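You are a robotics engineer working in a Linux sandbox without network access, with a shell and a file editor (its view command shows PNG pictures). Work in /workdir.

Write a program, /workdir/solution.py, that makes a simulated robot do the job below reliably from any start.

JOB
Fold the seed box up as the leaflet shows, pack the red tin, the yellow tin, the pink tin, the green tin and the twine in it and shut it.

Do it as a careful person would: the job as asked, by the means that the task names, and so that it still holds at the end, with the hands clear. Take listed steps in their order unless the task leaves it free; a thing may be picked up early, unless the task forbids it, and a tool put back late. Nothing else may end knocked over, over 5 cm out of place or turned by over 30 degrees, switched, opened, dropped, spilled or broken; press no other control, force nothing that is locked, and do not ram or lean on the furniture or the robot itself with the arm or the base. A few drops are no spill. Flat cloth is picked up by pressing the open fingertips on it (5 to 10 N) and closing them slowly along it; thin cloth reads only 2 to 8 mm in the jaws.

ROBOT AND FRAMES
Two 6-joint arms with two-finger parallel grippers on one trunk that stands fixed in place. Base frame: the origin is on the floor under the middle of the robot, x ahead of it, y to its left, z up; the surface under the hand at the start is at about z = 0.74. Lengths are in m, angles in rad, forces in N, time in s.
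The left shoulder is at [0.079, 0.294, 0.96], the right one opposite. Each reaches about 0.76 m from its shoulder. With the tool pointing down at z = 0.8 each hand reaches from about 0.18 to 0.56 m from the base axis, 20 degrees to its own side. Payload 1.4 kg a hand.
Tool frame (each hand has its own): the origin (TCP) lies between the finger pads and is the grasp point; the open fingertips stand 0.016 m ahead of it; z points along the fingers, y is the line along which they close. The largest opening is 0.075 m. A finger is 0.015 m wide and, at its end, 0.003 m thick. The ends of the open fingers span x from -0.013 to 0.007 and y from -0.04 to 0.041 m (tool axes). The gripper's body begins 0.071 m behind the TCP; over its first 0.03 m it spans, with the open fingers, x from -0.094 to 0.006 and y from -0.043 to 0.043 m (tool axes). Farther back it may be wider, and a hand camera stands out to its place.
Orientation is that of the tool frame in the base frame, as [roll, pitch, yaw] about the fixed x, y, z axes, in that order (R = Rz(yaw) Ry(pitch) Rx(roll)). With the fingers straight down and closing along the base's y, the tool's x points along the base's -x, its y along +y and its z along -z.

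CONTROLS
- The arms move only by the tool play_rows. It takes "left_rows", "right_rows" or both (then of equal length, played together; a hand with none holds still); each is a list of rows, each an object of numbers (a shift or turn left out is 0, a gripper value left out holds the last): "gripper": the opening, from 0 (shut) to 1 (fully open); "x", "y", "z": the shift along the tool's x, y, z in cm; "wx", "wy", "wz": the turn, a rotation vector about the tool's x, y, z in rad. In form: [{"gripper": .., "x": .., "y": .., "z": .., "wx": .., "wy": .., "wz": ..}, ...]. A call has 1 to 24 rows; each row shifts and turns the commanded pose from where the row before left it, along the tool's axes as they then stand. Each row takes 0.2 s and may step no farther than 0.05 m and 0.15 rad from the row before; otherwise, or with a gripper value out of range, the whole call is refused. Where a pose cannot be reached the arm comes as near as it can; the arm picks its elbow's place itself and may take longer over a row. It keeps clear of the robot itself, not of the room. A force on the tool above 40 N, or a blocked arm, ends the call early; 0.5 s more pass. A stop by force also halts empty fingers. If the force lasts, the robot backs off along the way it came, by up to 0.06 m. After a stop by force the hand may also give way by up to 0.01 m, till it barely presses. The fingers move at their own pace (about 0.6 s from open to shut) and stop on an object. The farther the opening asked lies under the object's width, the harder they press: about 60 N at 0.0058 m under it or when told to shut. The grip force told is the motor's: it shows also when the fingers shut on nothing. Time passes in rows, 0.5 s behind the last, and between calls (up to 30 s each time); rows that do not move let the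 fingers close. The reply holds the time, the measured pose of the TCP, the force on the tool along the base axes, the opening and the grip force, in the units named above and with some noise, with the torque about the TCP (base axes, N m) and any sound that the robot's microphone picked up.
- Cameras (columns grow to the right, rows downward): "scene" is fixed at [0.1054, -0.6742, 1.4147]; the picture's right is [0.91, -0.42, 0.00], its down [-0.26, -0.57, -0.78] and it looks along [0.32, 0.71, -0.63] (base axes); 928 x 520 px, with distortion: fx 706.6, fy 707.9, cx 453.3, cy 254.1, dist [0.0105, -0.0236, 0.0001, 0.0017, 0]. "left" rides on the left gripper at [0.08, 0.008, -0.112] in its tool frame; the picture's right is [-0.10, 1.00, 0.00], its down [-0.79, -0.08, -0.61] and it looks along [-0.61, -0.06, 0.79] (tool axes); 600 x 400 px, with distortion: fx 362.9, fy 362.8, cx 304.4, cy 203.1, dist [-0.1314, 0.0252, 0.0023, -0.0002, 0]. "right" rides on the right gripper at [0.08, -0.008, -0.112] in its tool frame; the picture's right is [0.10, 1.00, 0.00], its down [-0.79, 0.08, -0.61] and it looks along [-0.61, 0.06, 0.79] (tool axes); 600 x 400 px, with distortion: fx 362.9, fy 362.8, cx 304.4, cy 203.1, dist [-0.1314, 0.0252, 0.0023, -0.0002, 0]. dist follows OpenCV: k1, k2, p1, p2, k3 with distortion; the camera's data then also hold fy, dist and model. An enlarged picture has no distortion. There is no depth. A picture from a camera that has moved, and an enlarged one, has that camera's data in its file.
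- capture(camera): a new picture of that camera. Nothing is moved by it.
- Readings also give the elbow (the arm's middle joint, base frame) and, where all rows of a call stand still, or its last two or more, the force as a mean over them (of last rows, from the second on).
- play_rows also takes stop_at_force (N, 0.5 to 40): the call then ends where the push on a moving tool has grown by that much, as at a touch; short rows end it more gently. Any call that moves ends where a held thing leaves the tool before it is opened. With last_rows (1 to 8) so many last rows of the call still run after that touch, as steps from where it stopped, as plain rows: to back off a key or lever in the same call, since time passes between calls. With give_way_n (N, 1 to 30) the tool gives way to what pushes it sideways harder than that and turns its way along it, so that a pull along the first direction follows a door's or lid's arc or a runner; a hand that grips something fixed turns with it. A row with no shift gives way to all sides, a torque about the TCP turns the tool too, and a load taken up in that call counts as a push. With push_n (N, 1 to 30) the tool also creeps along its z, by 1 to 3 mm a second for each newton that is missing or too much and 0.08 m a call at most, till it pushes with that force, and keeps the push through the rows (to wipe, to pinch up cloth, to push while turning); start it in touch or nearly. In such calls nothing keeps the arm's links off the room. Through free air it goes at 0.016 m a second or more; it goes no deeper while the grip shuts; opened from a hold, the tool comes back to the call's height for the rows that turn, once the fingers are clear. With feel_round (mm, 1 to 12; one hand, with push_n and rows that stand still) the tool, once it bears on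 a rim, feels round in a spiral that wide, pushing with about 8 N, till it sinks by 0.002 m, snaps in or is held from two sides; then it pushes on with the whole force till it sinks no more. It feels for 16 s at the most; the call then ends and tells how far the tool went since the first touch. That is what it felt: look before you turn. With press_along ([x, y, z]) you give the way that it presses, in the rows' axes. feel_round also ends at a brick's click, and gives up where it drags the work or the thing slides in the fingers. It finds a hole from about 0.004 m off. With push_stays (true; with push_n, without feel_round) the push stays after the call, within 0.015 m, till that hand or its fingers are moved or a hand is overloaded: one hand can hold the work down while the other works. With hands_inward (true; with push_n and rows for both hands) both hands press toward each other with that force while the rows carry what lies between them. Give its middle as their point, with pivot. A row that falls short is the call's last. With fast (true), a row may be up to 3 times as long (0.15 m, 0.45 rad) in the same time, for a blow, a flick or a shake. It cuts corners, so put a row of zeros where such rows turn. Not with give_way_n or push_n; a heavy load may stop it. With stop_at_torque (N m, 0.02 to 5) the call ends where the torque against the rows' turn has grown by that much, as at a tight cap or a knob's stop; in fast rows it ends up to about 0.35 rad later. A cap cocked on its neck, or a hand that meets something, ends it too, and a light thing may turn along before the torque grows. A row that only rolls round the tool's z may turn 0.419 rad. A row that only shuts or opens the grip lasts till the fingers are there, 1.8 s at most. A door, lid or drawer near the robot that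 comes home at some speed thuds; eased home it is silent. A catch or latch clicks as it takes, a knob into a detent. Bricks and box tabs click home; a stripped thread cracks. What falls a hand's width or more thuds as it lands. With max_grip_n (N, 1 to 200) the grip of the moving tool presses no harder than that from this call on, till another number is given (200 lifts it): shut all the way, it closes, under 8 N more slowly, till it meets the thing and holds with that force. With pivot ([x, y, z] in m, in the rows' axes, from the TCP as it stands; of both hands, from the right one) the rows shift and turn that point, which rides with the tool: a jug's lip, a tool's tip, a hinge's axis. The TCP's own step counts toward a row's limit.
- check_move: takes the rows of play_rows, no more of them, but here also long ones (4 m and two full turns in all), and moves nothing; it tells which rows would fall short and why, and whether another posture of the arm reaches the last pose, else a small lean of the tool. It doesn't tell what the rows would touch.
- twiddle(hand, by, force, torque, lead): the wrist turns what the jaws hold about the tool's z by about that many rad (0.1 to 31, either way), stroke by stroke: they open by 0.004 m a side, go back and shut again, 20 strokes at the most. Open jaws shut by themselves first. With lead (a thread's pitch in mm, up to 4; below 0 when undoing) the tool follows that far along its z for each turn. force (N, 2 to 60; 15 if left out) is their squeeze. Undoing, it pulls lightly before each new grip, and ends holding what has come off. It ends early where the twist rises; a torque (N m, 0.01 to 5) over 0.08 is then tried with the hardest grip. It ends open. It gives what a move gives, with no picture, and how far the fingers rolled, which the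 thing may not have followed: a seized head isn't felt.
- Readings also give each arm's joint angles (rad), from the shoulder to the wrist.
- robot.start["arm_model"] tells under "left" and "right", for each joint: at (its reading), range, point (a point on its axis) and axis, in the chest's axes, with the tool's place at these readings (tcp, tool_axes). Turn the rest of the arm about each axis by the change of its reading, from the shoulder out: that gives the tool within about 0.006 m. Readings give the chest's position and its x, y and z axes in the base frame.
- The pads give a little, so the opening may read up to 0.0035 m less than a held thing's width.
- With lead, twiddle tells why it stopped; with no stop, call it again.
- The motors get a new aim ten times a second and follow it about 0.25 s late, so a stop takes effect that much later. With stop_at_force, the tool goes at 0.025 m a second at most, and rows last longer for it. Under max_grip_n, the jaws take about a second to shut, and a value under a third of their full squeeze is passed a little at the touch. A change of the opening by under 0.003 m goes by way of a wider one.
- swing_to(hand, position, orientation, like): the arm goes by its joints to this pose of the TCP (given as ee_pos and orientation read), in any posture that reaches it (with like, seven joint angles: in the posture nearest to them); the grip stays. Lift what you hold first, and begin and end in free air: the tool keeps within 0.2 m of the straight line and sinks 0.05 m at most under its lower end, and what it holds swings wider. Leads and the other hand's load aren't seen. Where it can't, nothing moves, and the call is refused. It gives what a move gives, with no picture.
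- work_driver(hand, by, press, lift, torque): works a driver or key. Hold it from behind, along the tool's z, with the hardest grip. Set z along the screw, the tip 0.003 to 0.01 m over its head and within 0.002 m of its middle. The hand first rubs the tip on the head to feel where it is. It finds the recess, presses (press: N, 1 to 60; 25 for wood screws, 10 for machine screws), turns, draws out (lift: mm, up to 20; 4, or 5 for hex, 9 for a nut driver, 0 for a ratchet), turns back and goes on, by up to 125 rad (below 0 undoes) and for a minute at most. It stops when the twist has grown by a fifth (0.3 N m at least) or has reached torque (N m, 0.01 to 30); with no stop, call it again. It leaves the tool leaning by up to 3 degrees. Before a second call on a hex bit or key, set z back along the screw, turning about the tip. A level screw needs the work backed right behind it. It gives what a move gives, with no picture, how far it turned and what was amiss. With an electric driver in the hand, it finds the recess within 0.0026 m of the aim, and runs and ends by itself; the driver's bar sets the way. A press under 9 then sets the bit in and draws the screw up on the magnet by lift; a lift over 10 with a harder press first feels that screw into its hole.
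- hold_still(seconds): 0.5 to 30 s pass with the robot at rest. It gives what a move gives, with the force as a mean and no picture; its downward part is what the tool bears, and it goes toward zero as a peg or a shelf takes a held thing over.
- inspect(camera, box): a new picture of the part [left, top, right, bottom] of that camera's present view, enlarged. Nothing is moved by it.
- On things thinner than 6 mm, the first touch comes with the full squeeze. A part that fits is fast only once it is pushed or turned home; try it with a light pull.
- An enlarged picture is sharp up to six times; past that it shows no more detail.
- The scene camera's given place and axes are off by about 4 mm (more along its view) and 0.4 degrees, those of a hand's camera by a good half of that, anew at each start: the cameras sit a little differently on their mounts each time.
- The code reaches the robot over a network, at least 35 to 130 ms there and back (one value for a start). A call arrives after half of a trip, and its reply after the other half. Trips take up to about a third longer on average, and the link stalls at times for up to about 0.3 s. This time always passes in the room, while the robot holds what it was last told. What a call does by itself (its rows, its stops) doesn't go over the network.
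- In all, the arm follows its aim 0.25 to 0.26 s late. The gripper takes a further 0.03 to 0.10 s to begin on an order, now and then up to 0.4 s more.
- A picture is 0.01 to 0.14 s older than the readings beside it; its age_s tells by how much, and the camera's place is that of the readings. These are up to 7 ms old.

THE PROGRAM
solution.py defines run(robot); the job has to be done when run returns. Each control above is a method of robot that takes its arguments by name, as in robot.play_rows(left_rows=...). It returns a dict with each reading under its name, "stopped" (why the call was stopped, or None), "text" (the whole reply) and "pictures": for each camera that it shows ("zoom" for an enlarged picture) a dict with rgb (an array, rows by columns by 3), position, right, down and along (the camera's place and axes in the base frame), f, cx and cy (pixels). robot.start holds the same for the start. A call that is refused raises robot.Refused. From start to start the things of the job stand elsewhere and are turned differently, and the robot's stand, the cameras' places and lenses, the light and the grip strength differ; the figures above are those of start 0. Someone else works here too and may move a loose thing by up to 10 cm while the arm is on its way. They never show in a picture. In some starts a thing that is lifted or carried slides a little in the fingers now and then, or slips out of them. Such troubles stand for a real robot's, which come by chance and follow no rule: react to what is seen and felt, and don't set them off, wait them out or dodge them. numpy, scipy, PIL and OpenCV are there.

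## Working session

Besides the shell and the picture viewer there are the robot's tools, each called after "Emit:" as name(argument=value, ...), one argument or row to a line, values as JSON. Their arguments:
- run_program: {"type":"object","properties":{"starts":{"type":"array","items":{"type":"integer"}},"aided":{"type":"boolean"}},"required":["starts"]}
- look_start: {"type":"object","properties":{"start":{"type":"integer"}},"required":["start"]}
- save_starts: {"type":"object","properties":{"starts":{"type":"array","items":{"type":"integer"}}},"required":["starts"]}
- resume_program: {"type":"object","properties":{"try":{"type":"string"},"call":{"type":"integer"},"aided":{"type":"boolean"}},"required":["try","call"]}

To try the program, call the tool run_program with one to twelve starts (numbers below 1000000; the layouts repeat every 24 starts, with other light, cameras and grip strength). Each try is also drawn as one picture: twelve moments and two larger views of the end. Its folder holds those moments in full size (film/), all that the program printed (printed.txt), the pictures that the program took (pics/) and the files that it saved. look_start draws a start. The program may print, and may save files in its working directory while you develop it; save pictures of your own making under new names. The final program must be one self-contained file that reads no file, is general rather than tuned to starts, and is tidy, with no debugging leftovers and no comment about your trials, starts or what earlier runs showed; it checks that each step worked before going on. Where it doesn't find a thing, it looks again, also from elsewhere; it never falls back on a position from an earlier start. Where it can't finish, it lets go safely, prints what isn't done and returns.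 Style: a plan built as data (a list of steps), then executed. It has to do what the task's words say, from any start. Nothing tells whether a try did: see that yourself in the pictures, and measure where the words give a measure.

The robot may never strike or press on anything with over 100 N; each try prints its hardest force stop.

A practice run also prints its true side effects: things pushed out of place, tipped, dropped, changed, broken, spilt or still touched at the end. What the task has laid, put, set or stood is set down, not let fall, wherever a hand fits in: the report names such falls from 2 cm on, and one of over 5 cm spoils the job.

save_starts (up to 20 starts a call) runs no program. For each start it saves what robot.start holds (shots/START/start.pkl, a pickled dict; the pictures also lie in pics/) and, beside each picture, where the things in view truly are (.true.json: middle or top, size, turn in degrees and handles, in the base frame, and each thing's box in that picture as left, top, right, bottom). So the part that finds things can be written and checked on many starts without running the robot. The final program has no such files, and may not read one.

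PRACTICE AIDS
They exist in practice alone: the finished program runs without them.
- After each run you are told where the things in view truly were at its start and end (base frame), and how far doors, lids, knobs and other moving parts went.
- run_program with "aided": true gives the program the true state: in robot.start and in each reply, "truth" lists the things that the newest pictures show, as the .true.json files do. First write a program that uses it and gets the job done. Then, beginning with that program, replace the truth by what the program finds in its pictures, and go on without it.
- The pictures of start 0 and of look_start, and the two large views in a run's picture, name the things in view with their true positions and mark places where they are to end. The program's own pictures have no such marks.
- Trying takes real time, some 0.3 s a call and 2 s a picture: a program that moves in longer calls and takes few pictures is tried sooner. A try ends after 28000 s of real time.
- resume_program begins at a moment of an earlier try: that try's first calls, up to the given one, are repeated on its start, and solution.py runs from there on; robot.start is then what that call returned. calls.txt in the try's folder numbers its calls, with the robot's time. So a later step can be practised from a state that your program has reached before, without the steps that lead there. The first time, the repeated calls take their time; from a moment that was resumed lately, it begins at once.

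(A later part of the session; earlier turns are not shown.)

Emit:
run_program(
  starts=[13,14,15,17,19,20],
  aided=true,
)

```text
start 13: the program ran to its end; ended at 1769 s after 1013 calls; force stops 1, the hardest at 43 N; side effects: none; picture: runs/070_start13/film.png
truly, at the start (base frame, m): seed box middle [0.393, 0.112, 0.741], turned 155.0 degrees; red tin middle [0.722, -0.002, 0.755], turned -45.0 degrees; seed box inside top [0.393, 0.111, 0.743], turned 155.0 degrees; yellow tin middle [0.705, -0.066, 0.755], turned -28.0 degrees; pink tin middle [0.689, -0.13, 0.755], turned -11.0 degrees; green tin middle [0.672, -0.194, 0.755], turned 6.0 degrees; twine middle [0.655, -0.258, 0.756], turned -105.0 degrees; seed box lid flap middle [0.27, -0.152, 0.741], turned to 0.0 degrees (shut 90.0, open 0.0); seed box left lid wing middle [0.409, -0.118, 0.741], turned to 0.0 degrees (shut 90.0, open 0.0); hand towel middle [0.44, -0.317, 0.76]; seed box lid middle [0.309, -0.069, 0.741], turned to -0.0 degrees (shut 90.0, open 0.0); seed box right back ear middle [0.24, 0.071, 0.741], turned to 0.0 degrees (shut 90.0, open 0.0); seed box right side middle [0.283, 0.164, 0.741], turned to -0.0 degrees (shut 90.0, open 0.0); seed box back wall middle [0.35, 0.019, 0.741], turned to -0.0 degrees (shut 90.0, open 0.0); seed box right lid wing middle [0.207, -0.024, 0.741], turned to 0.0 degrees (shut 90.0, open 0.0); seed box left back ear middle [0.461, -0.032, 0.741], turned to 0.0 degrees (shut 90.0, open 0.0)
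truly, at the end (base frame, m): seed box middle [0.376, 0.123, 0.741], turned 175.0 degrees; red sock middle [0.364, -0.519, 0.767]; dark wooden tray middle [0.428, -0.515, 0.76], turned -90.0 degrees; hand towel middle [0.44, -0.317, 0.76]; red sock middle [0.497, -0.515, 0.765]; seed box wall top middle [0.383, 0.196, 0.793], turned to 83.4 degrees (shut 90.0, open 0.0); seed box front wall middle [0.383, 0.199, 0.767], turned to 89.5 degrees (shut 90.0, open 0.0); seed box inner wall middle [0.382, 0.192, 0.768], turned to 95.8 degrees (shut 90.0, open 0.0); seed box lid flap middle [0.382, 0.188, 0.769], turned to 86.4 degrees (shut 90.0, open 0.0); seed box left front ear middle [0.45, 0.19, 0.767], turned to 89.6 degrees (shut 90.0, open 0.0); seed box right side middle [0.28, 0.132, 0.767], turned to 89.4 degrees (shut 90.0, open 0.0); seed box right lid wing middle [0.288, 0.127, 0.772], turned to 101.2 degrees (shut 90.0, open 0.0); seed box lid middle [0.375, 0.116, 0.791], turned to 93.4 degrees (shut 90.0, open 0.0)
truly, parts that move: seed box lid flap turns from 90 (shut) to 0 (open) degrees: 0 at the start, -2.8 to 114.8 on the way, 86.4 at the end; seed box left lid wing turns from 90 (shut) to 0 (open) degrees: 0 at the start, 0 to 172 on the way, 102.8 at the end; seed box lid turns from 90 (shut) to 0 (open) degrees: -0 at the start, -0.6 to 93.4 on the way, 93.4 at the end; seed box right back ear turns from 90 (shut) to 0 (open) degrees: 0 at the start, 0 to 151.5 on the way, 89.7 at the end; seed box right side turns from 90 (shut) to 0 (open) degrees: -0 at the start, -0 to 133.4 on the way, 89.4 at the end; seed box back wall turns from 90 (shut) to 0 (open) degrees: -0 at the start, -1.3 to 90.5 on the way, 87.7 at the end; seed box right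 lid wing turns from 90 (shut) to 0 (open) degrees: 0 at the start, 0 to 170.7 on the way, 101.2 at the end; seed box left back ear turns from 90 (shut) to 0 (open) degrees: 0 at the start, -13.9 to 151 on the way, 89.6 at the end

start 14: the program ran to its end; ended at 1360 s after 744 calls; force stops 0; side effects: none; picture: runs/070_start14/film.png
truly, at the start (base frame, m): seed box middle [0.427, 0.164, 0.741], turned 150.0 degrees; red tin middle [0.651, -0.047, 0.755], turned 132.0 degrees; seed box inside top [0.426, 0.163, 0.743], turned 150.0 degrees; yellow tin middle [0.671, 0.016, 0.755], turned 149.0 degrees; pink tin middle [0.691, 0.079, 0.755], turned 166.0 degrees; green tin middle [0.711, 0.142, 0.755], turned -177.0 degrees; twine middle [0.731, 0.205, 0.756], turned 72.0 degrees; red sock middle [0.364, -0.469, 0.767]; dark wooden tray middle [0.428, -0.465, 0.76], turned -90.0 degrees; red sock middle [0.497, -0.465, 0.765]; hand towel middle [0.44, -0.266, 0.76]; seed box right back ear middle [0.271, 0.138, 0.741], turned to 0.0 degrees (shut 90.0, open 0.0); seed box right side middle [0.322, 0.226, 0.741], turned to 0.0 degrees (shut 90.0, open 0.0); seed box back wall middle [0.375, 0.076, 0.741], turned to -0.0 degrees (shut 90.0, open 0.0); seed box right lid wing middle [0.229, 0.046, 0.741], turned to 0.0 degrees (shut 90.0, open 0.0); seed box right front ear middle [0.374, 0.314, 0.741], turned to -0.0 degrees (shut 90.0, open 0.0)
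truly, at the end (base frame, m): seed box middle [0.375, 0.14, 0.741], turned -179.0 degrees; red sock middle [0.364, -0.469, 0.767]; dark wooden tray middle [0.428, -0.465, 0.76], turned -90.0 degrees; red sock middle [0.497, -0.465, 0.765]; hand towel middle [0.44, -0.266, 0.76]; seed box wall top middle [0.374, 0.213, 0.793], turned to 87.1 degrees (shut 90.0, open 0.0); seed box right front ear middle [0.307, 0.212, 0.767], turned to 89.6 degrees (shut 90.0, open 0.0); seed box front wall middle [0.374, 0.216, 0.767], turned to 89.4 degrees (shut 90.0, open 0.0); seed box inner wall middle [0.374, 0.209, 0.768], turned to 92.1 degrees (shut 90.0, open 0.0); seed box lid flap middle [0.374, 0.205, 0.768], turned to 86.3 degrees (shut 90.0, open 0.0); seed box left front ear middle [0.442, 0.214, 0.767], turned to 89.6 degrees (shut 90.0, open 0.0); seed box right side middle [0.278, 0.138, 0.767], turned to 89.5 degrees (shut 90.0, open 0.0); seed box right lid wing middle [0.287, 0.134, 0.772], turned to 102.1 degrees (shut 90.0, open 0.0); seed box lid middle [0.375, 0.133, 0.791], turned to 93.5 degrees (shut 90.0, open 0.0); green t-shirt middle [0.66, 0.44, 0.779]
truly, parts that move: seed box right back ear turns from 90 (shut) to 0 (open) degrees: 0 at the start, -3.8 to 151 on the way, 89.6 at the end; seed box right side turns from 90 (shut) to 0 (open) degrees: 0 at the start, 0 to 137.2 on the way, 89.5 at the end; seed box back wall turns from 90 (shut) to 0 (open) degrees: -0 at the start, -1.3 to 90.5 on the way, 87.7 at the end; seed box right lid wing turns from 90 (shut) to 0 (open) degrees: 0 at the start, 0 to 172 on the way, 102.1 at the end; seed box right front ear turns from 90 (shut) to 0 (open) degrees: -0 at the start, -3.7 to 152.2 on the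 way, 89.6 at the end; seed box lid turns from 90 (shut) to 0 (open) degrees: -0 at the start, -0.1 to 93.5 on the way, 93.5 at the end; seed box lid flap turns from 90 (shut) to 0 (open) degrees: 0 at the start, -2.8 to 112.5 on the way, 86.3 at the end; seed box inner wall turns from 90 (shut) to 0 (open) degrees: -0 at the start, -0 to 122.4 on the way, 92.1 at the end

start 15: the program ran to its end; ended at 1353 s after 820 calls; force stops 0; side effects: none; picture: runs/070_start15/film.png
truly, at the start (base frame, m): seed box middle [0.333, 0.109, 0.742], turned 176.0 degrees; red tin middle [0.552, -0.148, 0.755], turned 123.0 degrees; seed box inside top [0.333, 0.107, 0.743], turned 176.0 degrees; yellow tin middle [0.582, -0.089, 0.755], turned 140.0 degrees; pink tin middle [0.612, -0.031, 0.755], turned 157.0 degrees; green tin middle [0.642, 0.028, 0.755], turned 174.0 degrees; twine middle [0.672, 0.087, 0.756], turned 63.0 degrees; seed box front wall middle [0.341, 0.211, 0.742], turned to -0.0 degrees (shut 90.0, open 0.0); seed box right side middle [0.211, 0.118, 0.742], turned to 0.0 degrees (shut 90.0, open 0.0); seed box back wall middle [0.325, 0.007, 0.742], turned to 0.1 degrees (shut 90.0, open 0.0); seed box wall top middle [0.343, 0.239, 0.742], turned to 0.0 degrees (shut 90.0, open 0.0); seed box left side middle [0.455, 0.099, 0.742], turned to -0.0 degrees (shut 90.0, open 0.0); seed box right front ear middle [0.219, 0.22, 0.742], turned to -0.0 degrees (shut 90.0, open 0.0); seed box right back ear middle [0.204, 0.016, 0.741], turned to 0.0 degrees (shut 90.0, open 0.0); seed box inner wall middle [0.345, 0.268, 0.742], turned to 0.0 degrees (shut 90.0, open 0.0); seed box left front ear middle [0.463, 0.202, 0.742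], turned to -0.0 degrees (shut 90.0, open 0.0)
truly, at the end (base frame, m): seed box middle [0.376, 0.176, 0.741], turned -177.0 degrees; red sock middle [0.264, -0.469, 0.767]; red sock middle [0.397, -0.465, 0.765]; dark wooden tray middle [0.328, -0.465, 0.76], turned -90.0 degrees; hand towel middle [0.341, -0.267, 0.76]; seed box wall top middle [0.371, 0.249, 0.793], turned to 88.8 degrees (shut 90.0, open 0.0); seed box right front ear middle [0.304, 0.245, 0.767], turned to 89.6 degrees (shut 90.0, open 0.0); seed box front wall middle [0.371, 0.252, 0.767], turned to 89.4 degrees (shut 90.0, open 0.0); seed box inner wall middle [0.371, 0.245, 0.768], turned to 90.4 degrees (shut 90.0, open 0.0); seed box lid flap middle [0.372, 0.241, 0.769], turned to 86.3 degrees (shut 90.0, open 0.0); green t-shirt middle [0.561, 0.44, 0.779]; seed box lid middle [0.376, 0.169, 0.791], turned to 93.5 degrees (shut 90.0, open 0.0); seed box right side middle [0.279, 0.17, 0.767], turned to 89.5 degrees (shut 90.0, open 0.0); seed box right lid wing middle [0.284, 0.166, 0.772], turned to 90.3 degrees (shut 90.0, open 0.0); folded grey t-shirt middle [0.623, -0.434, 0.771], turned -89.0 degrees; folded blue t-shirt middle [0.633, -0.43, 0.75], turned -91.0 degrees
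truly, parts that move: seed box front wall turns from 90 (shut) to 0 (open) degrees: -0 at the start, -2.3 to 92.7 on the way, 89.4 at the end; seed box right side turns from 90 (shut) to 0 (open) degrees: 0 at the start, 0 to 138.9 on the way, 89.5 at the end; seed box back wall turns from 90 (shut) to 0 (open) degrees: 0.1 at the start, -0.7 to 90.5 on the way, 87.7 at the end; seed box wall top turns from 90 (shut) to 0 (open) degrees: 0 at the start, -0.8 to 90.6 on the way, 88.8 at the end; seed box left side turns from 90 (shut) to 0 (open) degrees: -0 at the start, -0 to 128 on the way, 89.5 at the end; seed box right front ear turns from 90 (shut) to 0 (open) degrees: -0 at the start, -6.3 to 151.7 on the way, 89.6 at the end; seed box right back ear turns from 90 (shut) to 0 (open) degrees: 0 at the start, -6.4 to 149.7 on the way, 89.5 at the end; seed box inner wall turns from 90 (shut) to 0 (open) degrees: 0 at the start, -0.1 to 122.1 on the way, 90.4 at the end

start 17: the program ran to its end; ended at 1220 s after 706 calls; force stops 0; side effects: none; picture: runs/070_start17/film.png
truly, at the start (base frame, m): seed box middle [0.276, 0.063, 0.741], turned -171.0 degrees; red tin middle [0.526, -0.169, 0.755], turned 148.0 degrees; seed box inside top [0.276, 0.062, 0.743], turned -171.0 degrees; yellow tin middle [0.528, -0.104, 0.755], turned 165.0 degrees; pink tin middle [0.531, -0.038, 0.755], turned -178.0 degrees; green tin middle [0.533, 0.028, 0.755], turned -161.0 degrees; twine middle [0.536, 0.094, 0.756], turned 88.0 degrees; seed box lid middle [0.308, -0.133, 0.741], turned to 0.0 degrees (shut 90.0, open 0.0); seed box lid flap middle [0.323, -0.224, 0.741], turned to 0.0 degrees (shut 90.0, open 0.0); seed box left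 lid wing middle [0.419, -0.118, 0.741], turned to 0.0 degrees (shut 90.0, open 0.0); hand towel middle [0.34, -0.317, 0.76]; seed box back wall middle [0.292, -0.037, 0.741], turned to -0.0 degrees (shut 90.0, open 0.0); seed box right lid wing middle [0.199, -0.154, 0.741], turned to 0.0 degrees (shut 90.0, open 0.0); seed box left back ear middle [0.413, -0.017, 0.741], turned to 0.0 degrees (shut 90.0, open 0.0); seed box front wall middle [0.259, 0.164, 0.741], turned to -0.0 degrees (shut 90.0, open 0.0); seed box wall top middle [0.255, 0.193, 0.741], turned to -0.0 degrees (shut 90.0, open 0.0)
truly, at the end (base frame, m): seed box middle [0.373, 0.094, 0.741], turned -180.0 degrees; red sock middle [0.264, -0.519, 0.767]; red sock middle [0.397, -0.515, 0.765]; dark wooden tray middle [0.328, -0.515, 0.76], turned -90.0 degrees; hand towel middle [0.34, -0.316, 0.76]; green t-shirt middle [0.56, 0.39, 0.779]; seed box wall top middle [0.373, 0.167, 0.793], turned to 89.6 degrees (shut 90.0, open 0.0); folded grey t-shirt middle [0.623, -0.485, 0.771], turned -89.0 degrees; seed box right front ear middle [0.305, 0.167, 0.767], turned to 89.6 degrees (shut 90.0, open 0.0); seed box front wall middle [0.373, 0.171, 0.767], turned to 89.4 degrees (shut 90.0, open 0.0); seed box inner wall middle [0.373, 0.164, 0.767], turned to 89.7 degrees (shut 90.0, open 0.0); folded blue t-shirt middle [0.633, -0.481, 0.75], turned -91.0 degrees; seed box lid flap middle [0.373, 0.159, 0.768], turned to 85.9 degrees (shut 90.0, open 0.0); seed box left front ear middle [0.44, 0.167, 0.767], turned to 89.6 degrees (shut 90.0, open 0.0)
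truly, parts that move: seed box lid turns from 90 (shut) to 0 (open) degrees: 0 at the start, -0.2 to 93.8 on the way, 93.8 at the end; seed box lid flap turns from 90 (shut) to 0 (open) degrees: 0 at the start, -4.8 to 114.6 on the way, 85.9 at the end; seed box left lid wing turns from 90 (shut) to 0 (open) degrees: 0 at the start, 0 to 172 on the way, 102.1 at the end; seed box back wall turns from 90 (shut) to 0 (open) degrees: -0 at the start, -2 to 90.5 on the way, 87.7 at the end; seed box right lid wing turns from 90 (shut) to 0 (open) degrees: 0 at the start, 0 to 171.6 on the way, 101.7 at the end; seed box left back ear turns from 90 (shut) to 0 (open) degrees: 0 at the start, -1 to 151.8 on the way, 89.5 at the end; seed box front wall turns from 90 (shut) to 0 (open) degrees: -0 at the start, -2.6 to 91.4 on the way, 89.4 at the end; seed box wall top turns from 90 (shut) to 0 (open) degrees: -0 at the start, -0.2 to 90.9 on the way, 89.6 at the end

start 19: the program ran to its end; ended at 1404 s after 849 calls; force stops 0; side effects: none; picture: runs/070_start19/film.png
truly, at the start (base frame, m): seed box middle [0.335, 0.067, 0.741], turned -167.0 degrees; red tin middle [0.59, -0.151, 0.755], turned 146.0 degrees; seed box inside top [0.335, 0.066, 0.743], turned -167.0 degrees; yellow tin middle [0.595, -0.085, 0.755], turned 163.0 degrees; pink tin middle [0.599, -0.019, 0.755], turned -180.0 degrees; green tin middle [0.604, 0.047, 0.755], turned -163.0 degrees; twine middle [0.608, 0.113, 0.756], turned 86.0 degrees; seed box front wall middle [0.312, 0.167, 0.741], turned to -0.0 degrees (shut 90.0, open 0.0); seed box lid middle [0.379, -0.127, 0.741], turned to 0.0 degrees (shut 90.0, open 0.0); seed box lid flap middle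 [0.399, -0.217, 0.741], turned to 0.0 degrees (shut 90.0, open 0.0); seed box wall top middle [0.306, 0.195, 0.741], turned to -0.0 degrees (shut 90.0, open 0.0); seed box right lid wing middle [0.271, -0.155, 0.741], turned to 0.0 degrees (shut 90.0, open 0.0); seed box inner wall middle [0.3, 0.223, 0.741], turned to -0.0 degrees (shut 90.0, open 0.0); seed box right front ear middle [0.193, 0.14, 0.741], turned to -0.0 degrees (shut 90.0, open 0.0); seed box left front ear middle [0.431, 0.194, 0.741], turned to -0.0 degrees (shut 90.0, open 0.0); seed box right side middle [0.216, 0.04, 0.741], turned to 0.0 degrees (shut 90.0, open 0.0)
truly, at the end (base frame, m): hand towel middle [0.34, -0.367, 0.76]; red sock middle [0.264, -0.569, 0.767]; red sock middle [0.397, -0.565, 0.765]; dark wooden tray middle [0.328, -0.565, 0.76], turned -90.0 degrees; green t-shirt middle [0.565, 0.337, 0.779]; seed box wall top middle [0.378, 0.15, 0.793], turned to 86.7 degrees (shut 90.0, open 0.0); seed box front wall middle [0.377, 0.153, 0.767], turned to 89.4 degrees (shut 90.0, open 0.0); folded grey t-shirt middle [0.623, -0.535, 0.771], turned -89.0 degrees; seed box inner wall middle [0.378, 0.146, 0.768], turned to 92.5 degrees (shut 90.0, open 0.0); seed box lid flap middle [0.379, 0.142, 0.766], turned to 85.2 degrees (shut 90.0, open 0.0); folded blue t-shirt middle [0.633, -0.531, 0.75], turned -91.0 degrees
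truly, parts that move: seed box front wall turns from 90 (shut) to 0 (open) degrees: -0 at the start, -4.6 to 92.1 on the way, 89.4 at the end; seed box lid turns from 90 (shut) to 0 (open) degrees: 0 at the start, -0.8 to 94.5 on the way, 94.5 at the end; seed box lid flap turns from 90 (shut) to 0 (open) degrees: 0 at the start, -2 to 111.3 on the way, 85.2 at the end; seed box wall top turns from 90 (shut) to 0 (open) degrees: -0 at the start, -0.3 to 88.8 on the way, 86.7 at the end; seed box right lid wing turns from 90 (shut) to 0 (open) degrees: 0 at the start, 0 to 170.7 on the way, 101.1 at the end; seed box inner wall turns from 90 (shut) to 0 (open) degrees: -0 at the start, -0 to 123.3 on the way, 92.5 at the end; seed box right front ear turns from 90 (shut) to 0 (open) degrees: -0 at the start, -5.1 to 152 on the way, 89.6 at the end; seed box left front ear turns from 90 (shut) to 0 (open) degrees: -0 at the start, -1.2 to 150.9 on the way, 89.6 at the end

start 20: the program ran to its end; ended at 1184 s after 695 calls; force stops 0; side effects: none; picture: runs/070_start20/film.png
truly, at the start (base frame, m): seed box middle [0.307, 0.061, 0.741], turned 154.0 degrees; red tin middle [0.632, 0.058, 0.755], turned -50.0 degrees; seed box inside top [0.306, 0.06, 0.743], turned 154.0 degrees; yellow tin middle [0.609, -0.004, 0.755], turned -33.0 degrees; pink tin middle [0.586, -0.066, 0.755], turned -16.0 degrees; green tin middle [0.563, -0.128, 0.755], turned 1.0 degrees; twine middle [0.541, -0.19, 0.756], turned -110.0 degrees; seed box wall top middle [0.365, 0.179, 0.741], turned to -0.0 degrees (shut 90.0, open 0.0); seed box front wall middle [0.352, 0.153, 0.741], turned to -0.0 degrees (shut 90.0, open 0.0); seed box inner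 wall middle [0.377, 0.204, 0.741], turned to -0.0 degrees (shut 90.0, open 0.0); seed box right front ear middle [0.243, 0.207, 0.741], turned to -0.0 degrees (shut 90.0, open 0.0); seed box left front ear middle [0.462, 0.099, 0.741], turned to -0.0 degrees (shut 90.0, open 0.0); red sock middle [0.264, -0.569, 0.767]; dark wooden tray middle [0.328, -0.565, 0.76], turned -90.0 degrees; hand towel middle [0.34, -0.367, 0.76]; seed box right side middle [0.197, 0.115, 0.741], turned to 0.0 degrees (shut 90.0, open 0.0)
truly, at the end (base frame, m): seed box middle [0.384, 0.084, 0.741], turned -180.0 degrees; hand towel middle [0.34, -0.367, 0.76]; red sock middle [0.264, -0.569, 0.767]; red sock middle [0.397, -0.565, 0.765]; dark wooden tray middle [0.328, -0.565, 0.76], turned -90.0 degrees; green t-shirt middle [0.56, 0.34, 0.779]; seed box wall top middle [0.383, 0.157, 0.793], turned to 86.7 degrees (shut 90.0, open 0.0); seed box right front ear middle [0.316, 0.157, 0.767], turned to 89.6 degrees (shut 90.0, open 0.0); seed box front wall middle [0.383, 0.161, 0.767], turned to 89.4 degrees (shut 90.0, open 0.0); seed box inner wall middle [0.383, 0.154, 0.768], turned to 92.7 degrees (shut 90.0, open 0.0); seed box lid flap middle [0.383, 0.149, 0.768], turned to 86.0 degrees (shut 90.0, open 0.0); folded grey t-shirt middle [0.623, -0.535, 0.771], turned -89.0 degrees; folded blue t-shirt middle [0.633, -0.531, 0.75], turned -91.0 degrees; seed box left front ear middle [0.451, 0.158, 0.767], turned to 89.6 degrees (shut 90.0, open 0.0)
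truly, parts that move: seed box wall top turns from 90 (shut) to 0 (open) degrees: -0 at the start, -0.2 to 87.8 on the way, 86.7 at the end; seed box front wall turns from 90 (shut) to 0 (open) degrees: -0 at the start, -1.5 to 92 on the way, 89.4 at the end; seed box inner wall turns from 90 (shut) to 0 (open) degrees: -0 at the start, -0.1 to 122.7 on the way, 92.7 at the end; seed box right front ear turns from 90 (shut) to 0 (open) degrees: -0 at the start, -6.8 to 152 on the way, 89.6 at the end; seed box left front ear turns from 90 (shut) to 0 (open) degrees: -0 at the start, -3.3 to 151.7 on the way, 89.6 at the end; seed box right side turns from 90 (shut) to 0 (open) degrees: 0 at the start, 0 to 139.5 on the way, 89.5 at the end; seed box back wall turns from 90 (shut) to 0 (open) degrees: -0 at the start, -0.8 to 90.6 on the way, 87.7 at the end; seed box left side turns from 90 (shut) to 0 (open) degrees: 0 at the start, 0 to 136.9 on the way, 89.5 at the end
```

```bash
cd /workdir; W=170 dev/sm 070 13 14 15 17 19 20; grep -h "^room" runs/070_start*/log.txt | head -30; F="== 15" N=50 A=1 dev/lg 070 13 | cut -c1-170
```

```text
## 13: 0:100 1:80 2:20 3:75 4:39 5:40 
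   (6) [<1922 in ear>, <1675 in make_room>, <1885 in drag>] left  (row 18: the arm would meet the other arm; short by 0.011 m and 0.035 rad) | 

   (6) [<1928 in ear>, <1698 in pin>, <466 in move>] right  (row 2: the arm would meet the other arm; short by 0.015 m and 0.0 rad) | 

   (6) [<1926 in ear>, <674 in go>, <471 in travel>] left  (row 4: the arm would meet the other arm; short by 0.006 m and 0.07 rad) | 
6:206 7:41 8:96 
   (9) [<2021 in roll>, <2045 in seat>, <1591 in move>] stopped in row 3 (left hand): the force on the tool passed its limit at 43 N (the readings are from after the sto
9:213 10:132 11:22 12:83 13:1 14:163 15:57 
   (16) [<2262 in pack>, <2223 in carry>, <2150 in seize>] a pose is out of the left arm's reach | 

   (16) [<2251 in pack>, <2212 in draw_near>, <2150 in seize>] a pose is out of the right arm's reach | 
16:100 
   (17) [<2262 in pack>, <2222 in carry>, <2192 in find>] the pink tin has shifted | 

   (17) [<2262 in pack>, <2222 in carry>, <2192 in find>] the pink tin has shifted | 
17:106 
   (18) [<2262 in pack>, <2222 in carry>, <2192 in find>] the green tin has shifted | 
18:48 
   (19) [<2262 in pack>, <2222 in carry>, <2192 in find>] the twine has shifted | 
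19:42 20:98 DONE
## 14: 0:103 1:82 2:26 3:84 4:45 5:45 6:79 7:44 8:101 9:52 10:134 11:23 12:87 13:1 14:132 15:40 16:35 17:31 18:77 19:35 20:98 DONE
## 15: 0:99 1:81 2:26 3:71 4:42 5:40 6:39 7:43 8:95 9:50 10:84 11:24 
   (12) [<2055 in wing>, <1802 in raise_panel>] the far wing does not come up | 
12:280 13:2 14:122 15:31 16:30 17:34 18:34 19:26 20:94 DONE
## 17: 0:99 
   (1) [<1904 in side>, <1806 in raise_panel>, <1588 in look>] the box has shifted | 
1:91 2:23 3:86 4:43 5:42 6:46 7:41 8:95 9:57 10:151 11:24 12:76 13:24 14:77 15:31 16:26 17:27 18:33 19:25 20:97 DONE
## 19: 0:104 1:72 2:20 3:78 4:47 5:43 6:45 7:44 8:100 9:47 10:96 11:21 
   (12) [<2055 in wing>, <1802 in raise_panel>] the far wing does not come up | 
12:230 13:2 14:133 15:30 16:28 17:37 
   (18) [<2262 in pack>, <2226 in carry>, <2147 in carry_over>] stopped in row 5 (left hand): the held thing left the tool | green [518 148 750]

   (18) [<2262 in pack>, <2222 in carry>, <2192 in find>] the green tin has shifted | 
18:93 19:26 20:102 DONE
## 20: 0:101 
   (1) [<1904 in side>, <1795 in raise_panel>, <1785 in get_at>] a pose is out of the left arm's reach | 
1:86 2:24 3:71 4:44 5:40 6:44 7:41 8:93 9:57 10:76 11:20 12:74 13:2 14:113 15:31 16:41 17:31 
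   (18) [<2262 in pack>, <2223 in carry>, <2150 in seize>] a pose is out of the left arm's reach | 
18:70 19:24 20:95 DONE
room -1000.0 -> 10.4 [389. 144.] -8.0 70
room -1000.0 -> 10.3 [377. 155.] -6.0 70
room 11.4 -> 10.8 [402. 183.] -3.0 70
room -1000.0 -> 7.4 [372. 171.] 13.0 70
room -1000.0 -> 11.0 [385. 148.] -5.0 70
room -1000.0 -> 8.7 [398. 176.] 14.0 70
room -1000.0 -> 5.9 [303. 109.] 13.0 70
## 13
== 15 pack the red tin
good v111 pink tin 0.85 [ 1. -0.] | 
[1321] R 326 -192 41 e -3 -3 -0 w59.6/0 n 2 1 -1 | 
[1324] R 329 -189 22 e 0 0 -1 w59.6/0 n 0 0 0 | 
[1325] R 329 -190 17 e 0 -1 -1 w59.6/0 n 0 0 -0 | 
[1327] R 329 -190 16 e 0 -1 -1 w41.2/39 n 0 0 0 | 
[1329] R 296 -181 16 e 4 1 -1 w41.2/40 n -5 -1 1 | red [692   8 755] yellow [681 -57 755] pink [ 660 -120  755] green [ 660 -187  755] twine [ 650 -252  756]
[1332] R 291 -183 76 e -1 -2 -12 w74.8/0 n -3 -1 3 | red [686  13 755] yellow [676 -52 755] pink [ 656 -118  755] green [ 656 -184  755] twine [ 646 -248  756]
good v112 red tin 0.6 [-1. -2.] | 
carry red tin 5.2 left [-23.  52.] [-78.  52.] [ 55. -32.]
good v113 red tin 0.83 [ 4. -0.] | 
[1346] L 317 -42 43 e -1 4 2 w60.1/0 n 3 -2 -2 | 
[1349] L 319 -45 22 e 1 1 -1 w60.1/0 n 0 0 0 | 
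[1350] L 321 -46 21 e 3 0 4 w60.1/0 n -1 0 -0 | 
[1352] L 323 -47 22 e 4 0 5 w40.8/39 n -2 1 0 | red [688  16 755]
[1354] L 319 -45 70 e 0 1 -8 w40.8/39 n -3 1 2 | red [684  18 802]
way [12, 12, 11, 11, 10, 10, 9, 9]
[1357] L 55 -32 75 e 0 0 -1 w40.8/39 n 0 0 0 | red [426  51 808]
  view 0  share 0.83 score 107 lead 262 doubt 2.2 {}
look v114 err -1 -3 0 | 
[1358] L 52 -31 42 e -3 1 -2 w40.8/39 n 1 -1 -0 | red [428  50 776]
[1361] L 56 -33 18 e 1 -1 3 w40.8/39 n 1 -1 -5 | red [432  48 753]
[1365] L 59 -33 83 e 4 -1 -2 w74.9/0 n -2 2 3 | 
good v115 red tin 0.56 [-1.  0.] | 
-- call 761 t 1368 cpu 2
== 16 pack the yellow tin
carry yellow tin 4.5 left [-28.  52.] [-103.   52.] [-55. -32.]
good v116 yellow tin 0.59 [ 6. -4.] | 
TROUBLE [<2262 in pack>, <2223 in carry>, <2150 in seize>] a pose is out of the left arm's reach | 
  view 0  share 0.95 score 183 lead 213 doubt 2.1 {}
look v117 err -2 -1 -0 | 
place [375. 110.] 0.0 room 18 gain 2.8
good v118 pink tin 0.67 [7. 0.] | 
TROUBLE [<2251 in pack>, <2212 in draw_near>, <2150 in seize>] a pose is out of the right arm's reach | 
  view 0  share 0.91 score 164 lead 124 doubt 2.2 {}
look v119 err -2 0 -0 | 
place [365. 100.] 6.0 room 14 gain 5.6
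  view 0  share 0.96 score 177 lead 183 doubt 2.4 {}
look v120 err -1 1 0 | 
[1401] L 101 0 36 e 3 0 7 w39.5/0 n 0 0 -2 | 
[1404] L 95 4 26 e -1 4 -3 w2.3/30 n 0 -1 1 | box 376 82 -4
[1405] L 82 23 26 e -3 5 -3 w2.3/31 n 0 -1 1 | box 364 89 4 red [421  62 754]
[1408] L 104 -3 88 e 6 -3 3 w40.4/0 n -1 0 -1 | box 373 83 4 red [430  56 753]
  view 0  share 0.94 score 159 lead 50 doubt 2.6 {'FS': 87}
  view 1  share 0.94 score 327 lead 70 doubt 1.7 {'FS': 87}
look v122 err -3 0 -0 | 
good v123 pink tin 0.9 [7. 2.] | 
[1421] R 274 -220 38 e -5 -1 -3 w59.7/0 n 1 0 -0 | 
[1424] R 276 -219 21 e -3 -1 -1 w59.7/0 n 1 0 -0 | 
[1425] R 279 -219 17 e 0 0 -0 w59.7/0 n 0 0 -0 | 
```

View /workdir/runs/070_start13/film.png

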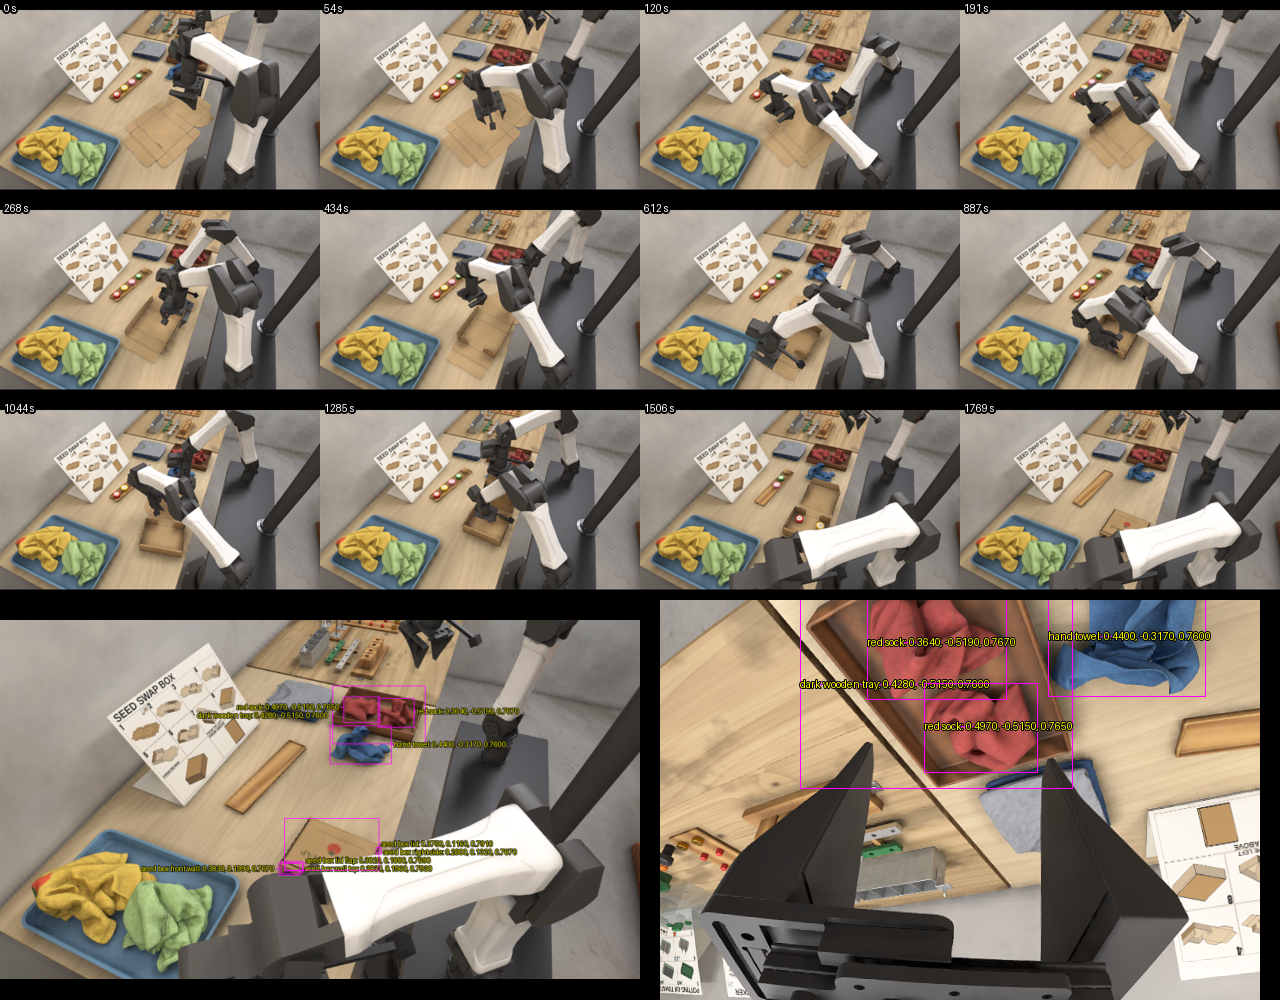

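```bash
cd /workdir; F="== 12" N=62 A=1 dev/lg 070 19 | grep -v "^  view" | cut -c1-110; F="== 12" N=50 A=1 dev/lg 070 15 | grep -v "^  view"| cut -c1-110; grep -A9 "does not come up" runs/070_start1[59]/log.txt | grep -E "arrange|place" | cut -c1-130
```

```text
## 19
== 12 far wing up
arrange 0.0021 ['right', -230, 1, -30] [-20, -145]
look v72 err -3 -1 0 NW:98/102 | 
[730] L -19 -138 -1 e 1 7 -2 w0.0/37 n 5 -1 -20 | 
[734] R 146 -230 3 e 3 0 4 w74.6/0 n 0 1 -1 | 
[736] R 133 -231 -6 e -1 -1 -5 w75.1/2 n -7 0 -3 | 
[738] R 92 -233 -9 e -5 -3 -9 w75.1/2 n -5 0 -12 | box 392 80 0
level -0.9
[739] R 95 -233 -8 e -3 -3 -8 w70.8/4 n -6 0 -13 | 
[740] R 59 -233 -7 e -4 -3 -9 w68.5/10 n -6 0 -13 | FW=3
[742] R 59 -233 -7 e -6 -3 -9 w67.9/11 n -6 0 -14 | FW=9
[743] R 60 -234 -7 e -6 -4 -9 w58.4/6 n -5 0 -11 | box 392 80 -1 FW=35
[746] R 46 -236 -13 e -20 -6 -14 w13.4/0 n -3 1 -11 | box 393 80 -1 FW=13
[748] R 74 -235 -2 e 8 -5 -4 w13.1/0 n -2 0 -4 | 
[750] R 147 -231 44 e 0 -1 -1 w75.1/0 n 0 0 0 | 
look v75 err 2 1 0 NW:98/102 FW:18/13 | 
[761] R 146 -231 3 e 4 -1 4 w75.1/0 n 0 1 -1 | 
[763] R 127 -232 -6 e -6 -2 -4 w75.1/0 n -6 0 -4 | 
[764] R 120 -231 12 e -5 -1 -2 w75.1/0 n -6 1 -0 | FW=37
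[765] R 112 -231 21 e -3 -1 -1 w75.1/0 n -4 1 1 | FW=53
[766] R 97 -232 29 e -2 -2 0 w75.1/0 n -3 1 -1 | FW=76
[767] R 90 -232 30 e 3 -2 1 w75.1/0 n -3 1 -2 | FW=86
[768] R 85 -232 30 e 5 -2 4 w75.1/0 n -3 1 -3 | FW=92
[769] R 85 -232 27 e 8 -2 3 w75.1/1 n -4 0 -3 | FW=93
[770] R 82 -232 26 e 6 -2 2 w75.1/0 n -4 1 -4 | FW=98
[770] R 79 -233 24 e 5 -3 2 w75.1/1 n -3 1 -5 | FW=105
[771] R 77 -233 22 e 6 -3 2 w75.1/1 n -3 1 -5 | FW=110
[772] R 75 -233 20 e 6 -3 3 w75.1/0 n -3 1 -6 | FW=115
[773] R 72 -233 17 e 4 -3 2 w75.1/0 n -2 1 -7 | FW=124
[774] R 72 -233 14 e 6 -3 3 w75.1/0 n -1 1 -7 | box 394 80 -1 FW=127
[774] R 71 -233 14 e 5 -3 3 w75.1/0 n -1 1 -8 | 
[775] R 69 -234 11 e 5 -4 2 w75.1/0 n -1 1 -9 | FW=135
[776] R 72 -235 6 e 8 -5 -1 w75.1/0 n -1 0 -7 | FW=144
[777] R 71 -235 5 e 6 -5 -3 w75.1/0 n -2 0 -7 | 
[778] R 77 -236 7 e 13 -6 2 w75.1/0 n -1 1 -7 | FW=131
[778] R 74 -236 6 e 7 -6 -8 w75.1/0 n -6 -1 -4 | FW=130
[779] R 76 -235 8 e 11 -5 -3 w75.1/0 n -4 -1 -3 | 
[790] R 123 -231 77 e 4 -1 3 w75.1/0 n 0 0 -1 | FW=78
look v76 err 0 -1 -0 NW:98/102 | 
[796] R 108 -230 27 e -2 0 -4 w75.1/0 n 0 -1 1 | 
[797] R 92 -230 21 e -9 0 -10 w75.1/0 n -2 -1 3 | FW=89
[798] R 85 -231 22 e -4 -1 -9 w75.1/0 n -2 -2 3 | FW=101
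[799] R 80 -231 21 e 5 -1 -6 w75.1/0 n -4 -2 3 | FW=111
[800] R 74 -231 17 e 3 -1 -6 w75.1/0 n -3 -2 2 | FW=128
[801] R 75 -230 16 e 10 0 -1 w75.1/0 n -3 -2 2 | 
[802] R 73 -230 15 e 8 0 -3 w75.1/0 n -3 -2 1 | 
[802] R 75 -230 15 e 10 0 -0 w75.1/0 n -3 -2 2 | 
[803] R 73 -231 14 e 8 -1 -3 w75.1/0 n -4 -2 1 | 
[804] R 75 -230 15 e 10 0 -1 w75.1/0 n -4 -2 2 | 
[805] R 74 -231 15 e 8 -1 -3 w75.1/1 n -4 -2 1 | 
[806] R 75 -230 15 e 10 0 -1 w75.1/0 n -4 -2 1 | FW=130
[806] R 73 -231 14 e 7 -1 -3 w75.1/0 n -4 -2 1 | 
[807] R 74 -231 15 e 10 -1 -0 w75.1/0 n -3 -2 0 | 
[808] R 73 -231 14 e 7 -1 -3 w75.1/0 n -4 -2 0 | 
[809] R 73 -231 14 e 9 -1 -1 w75.1/0 n -3 -2 0 | FW=135
[810] R 72 -231 13 e 8 -1 -2 w75.1/0 n -3 -2 -0 | 
[810] R 73 -231 13 e 9 -1 -0 w75.1/0 n -3 -2 0 | FW=136
## 15
== 12 far wing up
arrange 0.0014 ['left', -200, 1, 30] [40, -255]
look v70 err 1 1 0 | 
[720] R 44 -259 -3 e 4 -4 -4 w0.0/44 n 3 0 -15 | 
[725] L 142 -200 -0 e -1 0 1 w74.8/0 n 0 0 -1 | 
[727] L 129 -202 -3 e -5 -2 -2 w74.9/0 n -6 0 -4 | 
[728] L 92 -200 -3 e -5 0 -3 w74.9/0 n -4 0 -11 | 
level -1.4
[729] L 92 -200 -3 e -5 0 -3 w74.9/0 n -4 0 -12 | 
level -1.2
[730] L 92 -200 -2 e -5 0 -2 w74.9/0 n -4 0 -12 | 
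level -1.0
[733] L 106 -200 -4 e 7 0 -4 w44.9/5 n -6 1 -11 | box 381 179 2
[734] L 88 -199 -2 e -1 1 -4 w36.7/10 n -5 0 -13 | box 381 178 2
[734] L 91 -199 -2 e -5 1 -4 w36.7/9 n -4 0 -12 | FW=3
[737] L 82 -199 -5 e -14 1 -6 w14.2/0 n -2 0 -10 | FW=0
[739] L 76 -199 -7 e -20 1 -8 w0.1/23 n -1 0 -10 | 
[740] L 98 -199 -0 e 1 1 -2 w0.1/22 n 0 0 -6 | 
[742] L 147 -201 40 e 0 -1 -5 w74.8/0 n -1 1 2 | 
look v72 err 2 1 1 | 
[752] L 142 -201 0 e -2 -1 2 w74.3/0 n 0 0 -1 | 
[753] L 129 -201 -2 e -6 -1 -1 w74.8/2 n -6 0 -5 | 
[755] L 83 -202 2 e -47 -2 -14 w74.8/0 n -2 1 1 | 
[756] L 81 -201 15 e -41 -1 -10 w74.8/0 n 0 0 -0 | 
[757] L 64 -198 30 e -5 2 -0 w74.8/0 n 1 0 -1 | 
[758] L 54 -198 14 e -4 2 -2 w74.8/0 n 0 0 -0 | 
[759] L 53 -200 10 e -1 0 4 w74.8/0 n 1 -1 -2 | 
[770] L 92 -200 75 e -1 0 -1 w74.8/0 n 0 0 0 | 
look v74 err 1 2 1 | 
[780] L 144 -201 -0 e 0 -1 1 w74.9/0 n 0 0 -0 | 
[782] L 129 -202 -3 e -5 -2 -2 w75.1/2 n -6 0 -4 | 
[783] L 92 -200 -1 e -5 0 -1 w74.5/0 n -4 0 -13 | 
level -0.9
[784] L 97 -200 -2 e -1 0 -2 w61.6/1 n -5 0 -12 | box 380 178 2
[785] L 73 -199 -2 e 1 1 -4 w48.5/8 n -6 0 -14 | box 380 178 3
[786] L 80 -199 -3 e -5 1 -4 w47.0/9 n -5 0 -12 | FW=2
[789] L 70 -199 -5 e -16 1 -7 w24.3/0 n -2 0 -10 | 
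[792] L 60 -198 -8 e -27 2 -9 w0.0/22 n 0 0 -11 | 
[793] L 86 -199 -1 e 0 1 -2 w0.0/23 n 0 0 -6 | 
[795] L 146 -199 37 e -1 1 -8 w75.0/0 n -1 1 2 | 
look v76 err 2 1 -0 | 
[804] L 143 -200 -0 e -1 0 1 w74.7/0 n 0 0 -0 | 
runs/070_start15/log.txt-place [375. 170.] 0.0 room 28 gain 1.2
runs/070_start15/log.txt-arrange -0.0012 ['left', -200, 1, 30] [40, -255]
runs/070_start19/log.txt-place [375.  80.] 0.0 room 10 gain 4.7
```

```bash
cd /workdir; awk '/^== 6/,/^== 7/' runs/070_start13/log.txt | grep -E "room|arrange|TROUB|box " | cut -c1-150 | head -30; awk '/^== 16/,/^== 20/' runs/070_start13/log.txt | grep -E "green \[|twine \[" | head -4 | cut -c1-200;  awk '/^== 18/,/^== 19/' runs/070_start19/log.txt | grep -v "^  view" | cut -c1-140 | head -24; grep -B6 -m1 TROUB runs/070_start20/log.txt | cut -c1-150
```

```text
room -1000.0 -> 10.4 [389. 144.] -8.0 70
TROUBLE [<1922 in ear>, <1675 in make_room>, <1885 in drag>] left hand out of reach, approached as far as the arm can: row 18 (row 18: the arm would m
room -1000.0 -> 10.3 [377. 155.] -6.0 70
[415] L 97 0 25 e 0 0 -4 w2.1/48 n 0 0 1 | box 436 93 -7 FS=90
[416] L 39 43 25 e 3 1 -4 w2.2/31 n -1 1 2 | box 385 144 -8 NFE=89
[420] L 99 0 87 e -1 0 3 w40.5/0 n 1 0 -1 | box 379 145 -8 FS=85
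arrange 0.0156 ('left', 1, 0, 90) [-60, -250]
TROUBLE [<1928 in ear>, <1698 in pin>, <466 in move>] right hand out of reach, approached as far as the arm can: row 2 (row 2: the arm would meet the 
arrange 0.0127 ('left', 1, 0, 90) [-60, -250]
TROUBLE [<1926 in ear>, <674 in go>, <471 in travel>] left hand out of reach, approached as far as the arm can: row 4 (row 4: the arm would meet the o
room 11.4 -> 10.8 [402. 183.] -3.0 70
[506] L 96 2 24 e -3 2 -5 w2.2/50 n 0 0 2 | box 376 145 -8
[507] L 118 35 29 e -4 -1 -1 w2.1/31 n 1 0 -0 | box 404 170 -6 tilt 1
[510] L 106 -1 84 e 3 -1 -1 w40.5/0 n 0 0 0 | box 410 167 -6 FS=84
arrange 0.0145 ('left', 1, 0, 90) [-60, -250]
[541] L 77 -33 29 e 2 0 -5 w2.6/16 n -1 0 2 | box 413 166 -6 tilt 1 FBE=151 FS=90 lid=1
[551] L 53 -72 29 e 2 1 -5 w2.6/16 n 0 0 2 | box 413 167 -6 FBE=90 back=-1
[1429] R 270 -216 16 e 2 -2 -1 w40.8/39 n -3 1 -0 | yellow [673 -52 755] pink [ 651 -118  755] green [ 653 -184  755] twine [ 642 -248  756]
[1555] R 297 -207 69 e -2 -1 -9 w40.9/39 n -1 -1 2 | pink [ 644 -116  808] green [ 648 -183  755] twine [ 639 -248  756]
[1607] R 299 -275 63 e -5 -2 -15 w41.1/39 n -1 0 3 | green [ 642 -185  802]
[1611] R 49 16 57 e -6 -4 -18 w41.1/40 n -1 -2 5 | green [426 129 795]
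== 18 pack the green tin
carry green tin 5.8 left [-55.  36.] [-66.  36.] [ 55. -32.]
good v108 green tin 0.65 [ 8. -5.] | 
[1182] L 226 -27 44 e -1 -1 2 w59.9/0 n 1 0 -1 | 
[1185] L 228 -26 25 e 1 0 3 w59.9/0 n 0 0 -1 | 
[1187] L 231 -28 24 e 4 -2 6 w59.7/0 n 0 0 -1 | 
[1189] L 232 -27 24 e 5 -1 6 w38.4/35 n 0 0 -1 | green [607  49 755]
[1190] L 224 -25 65 e -2 1 -13 w38.4/35 n -2 1 3 | green [599  52 795]
way [13, 12, 12, 12, 11, 11, 10, 10]
TROUBLE [<2262 in pack>, <2226 in carry>, <2147 in carry_over>] stopped in row 5 (left hand): the held thing left the tool; the commanded po
look v109 err -0 1 0 inner:96/92 | 
place [375.  80.] 0.0 room 52 gain 0.5
carry green tin 4.6 left [ 1. 36.] [-65.  36.] [ 55. -32.]
good v110 green tin None None | 
TROUBLE [<2262 in pack>, <2222 in carry>, <2192 in find>] the green tin has shifted | 
look v112 err -0 1 0 inner:96/92 | 
place [370.  70.] 9.0 room 40 gain 5.8
look v113 err 1 -2 -1 inner:96/92 | 
[1228] L 93 -4 31 e -4 -4 2 w39.9/0 n 1 1 -1 | 
[1231] L 96 -1 30 e 0 -1 0 w2.3/52 n 0 0 -0 | box 389 75 -1
[1232] L 92 13 30 e 2 -1 1 w2.3/32 n 0 0 -0 | box 385 75 8 red [329  87 753] yellow [442 101 753] pink [337  35 753]
[1235] L 95 2 80 e -3 2 -5 w40.3/0 n 0 0 1 | box 385 76 8
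look v115 err 1 0 1 | 
carry green tin 5.7 left [26. 28.] [-64.  28.] [ 55. -32.]
  calibrate [4 1 1 3 2 1 3 5 6 3 3 4 2 3 2 3 2 3]
  calibrate [2 1 1 1 3 1 1 2 2 5 2 3 1 1 1 1 2 2 1]
survey 0.14000000000000004 shots; gauge [-11.2  -1.7] 0.3 box 307 61 -26
-- call 56 t 101 cpu 42
== 1 far side up
arrange 0.0133 ['right', -25, -1, 0] [10, 100]
TROUBLE [<1904 in side>, <1795 in raise_panel>, <1785 in get_at>] a pose is out of the left arm's reach | 
```

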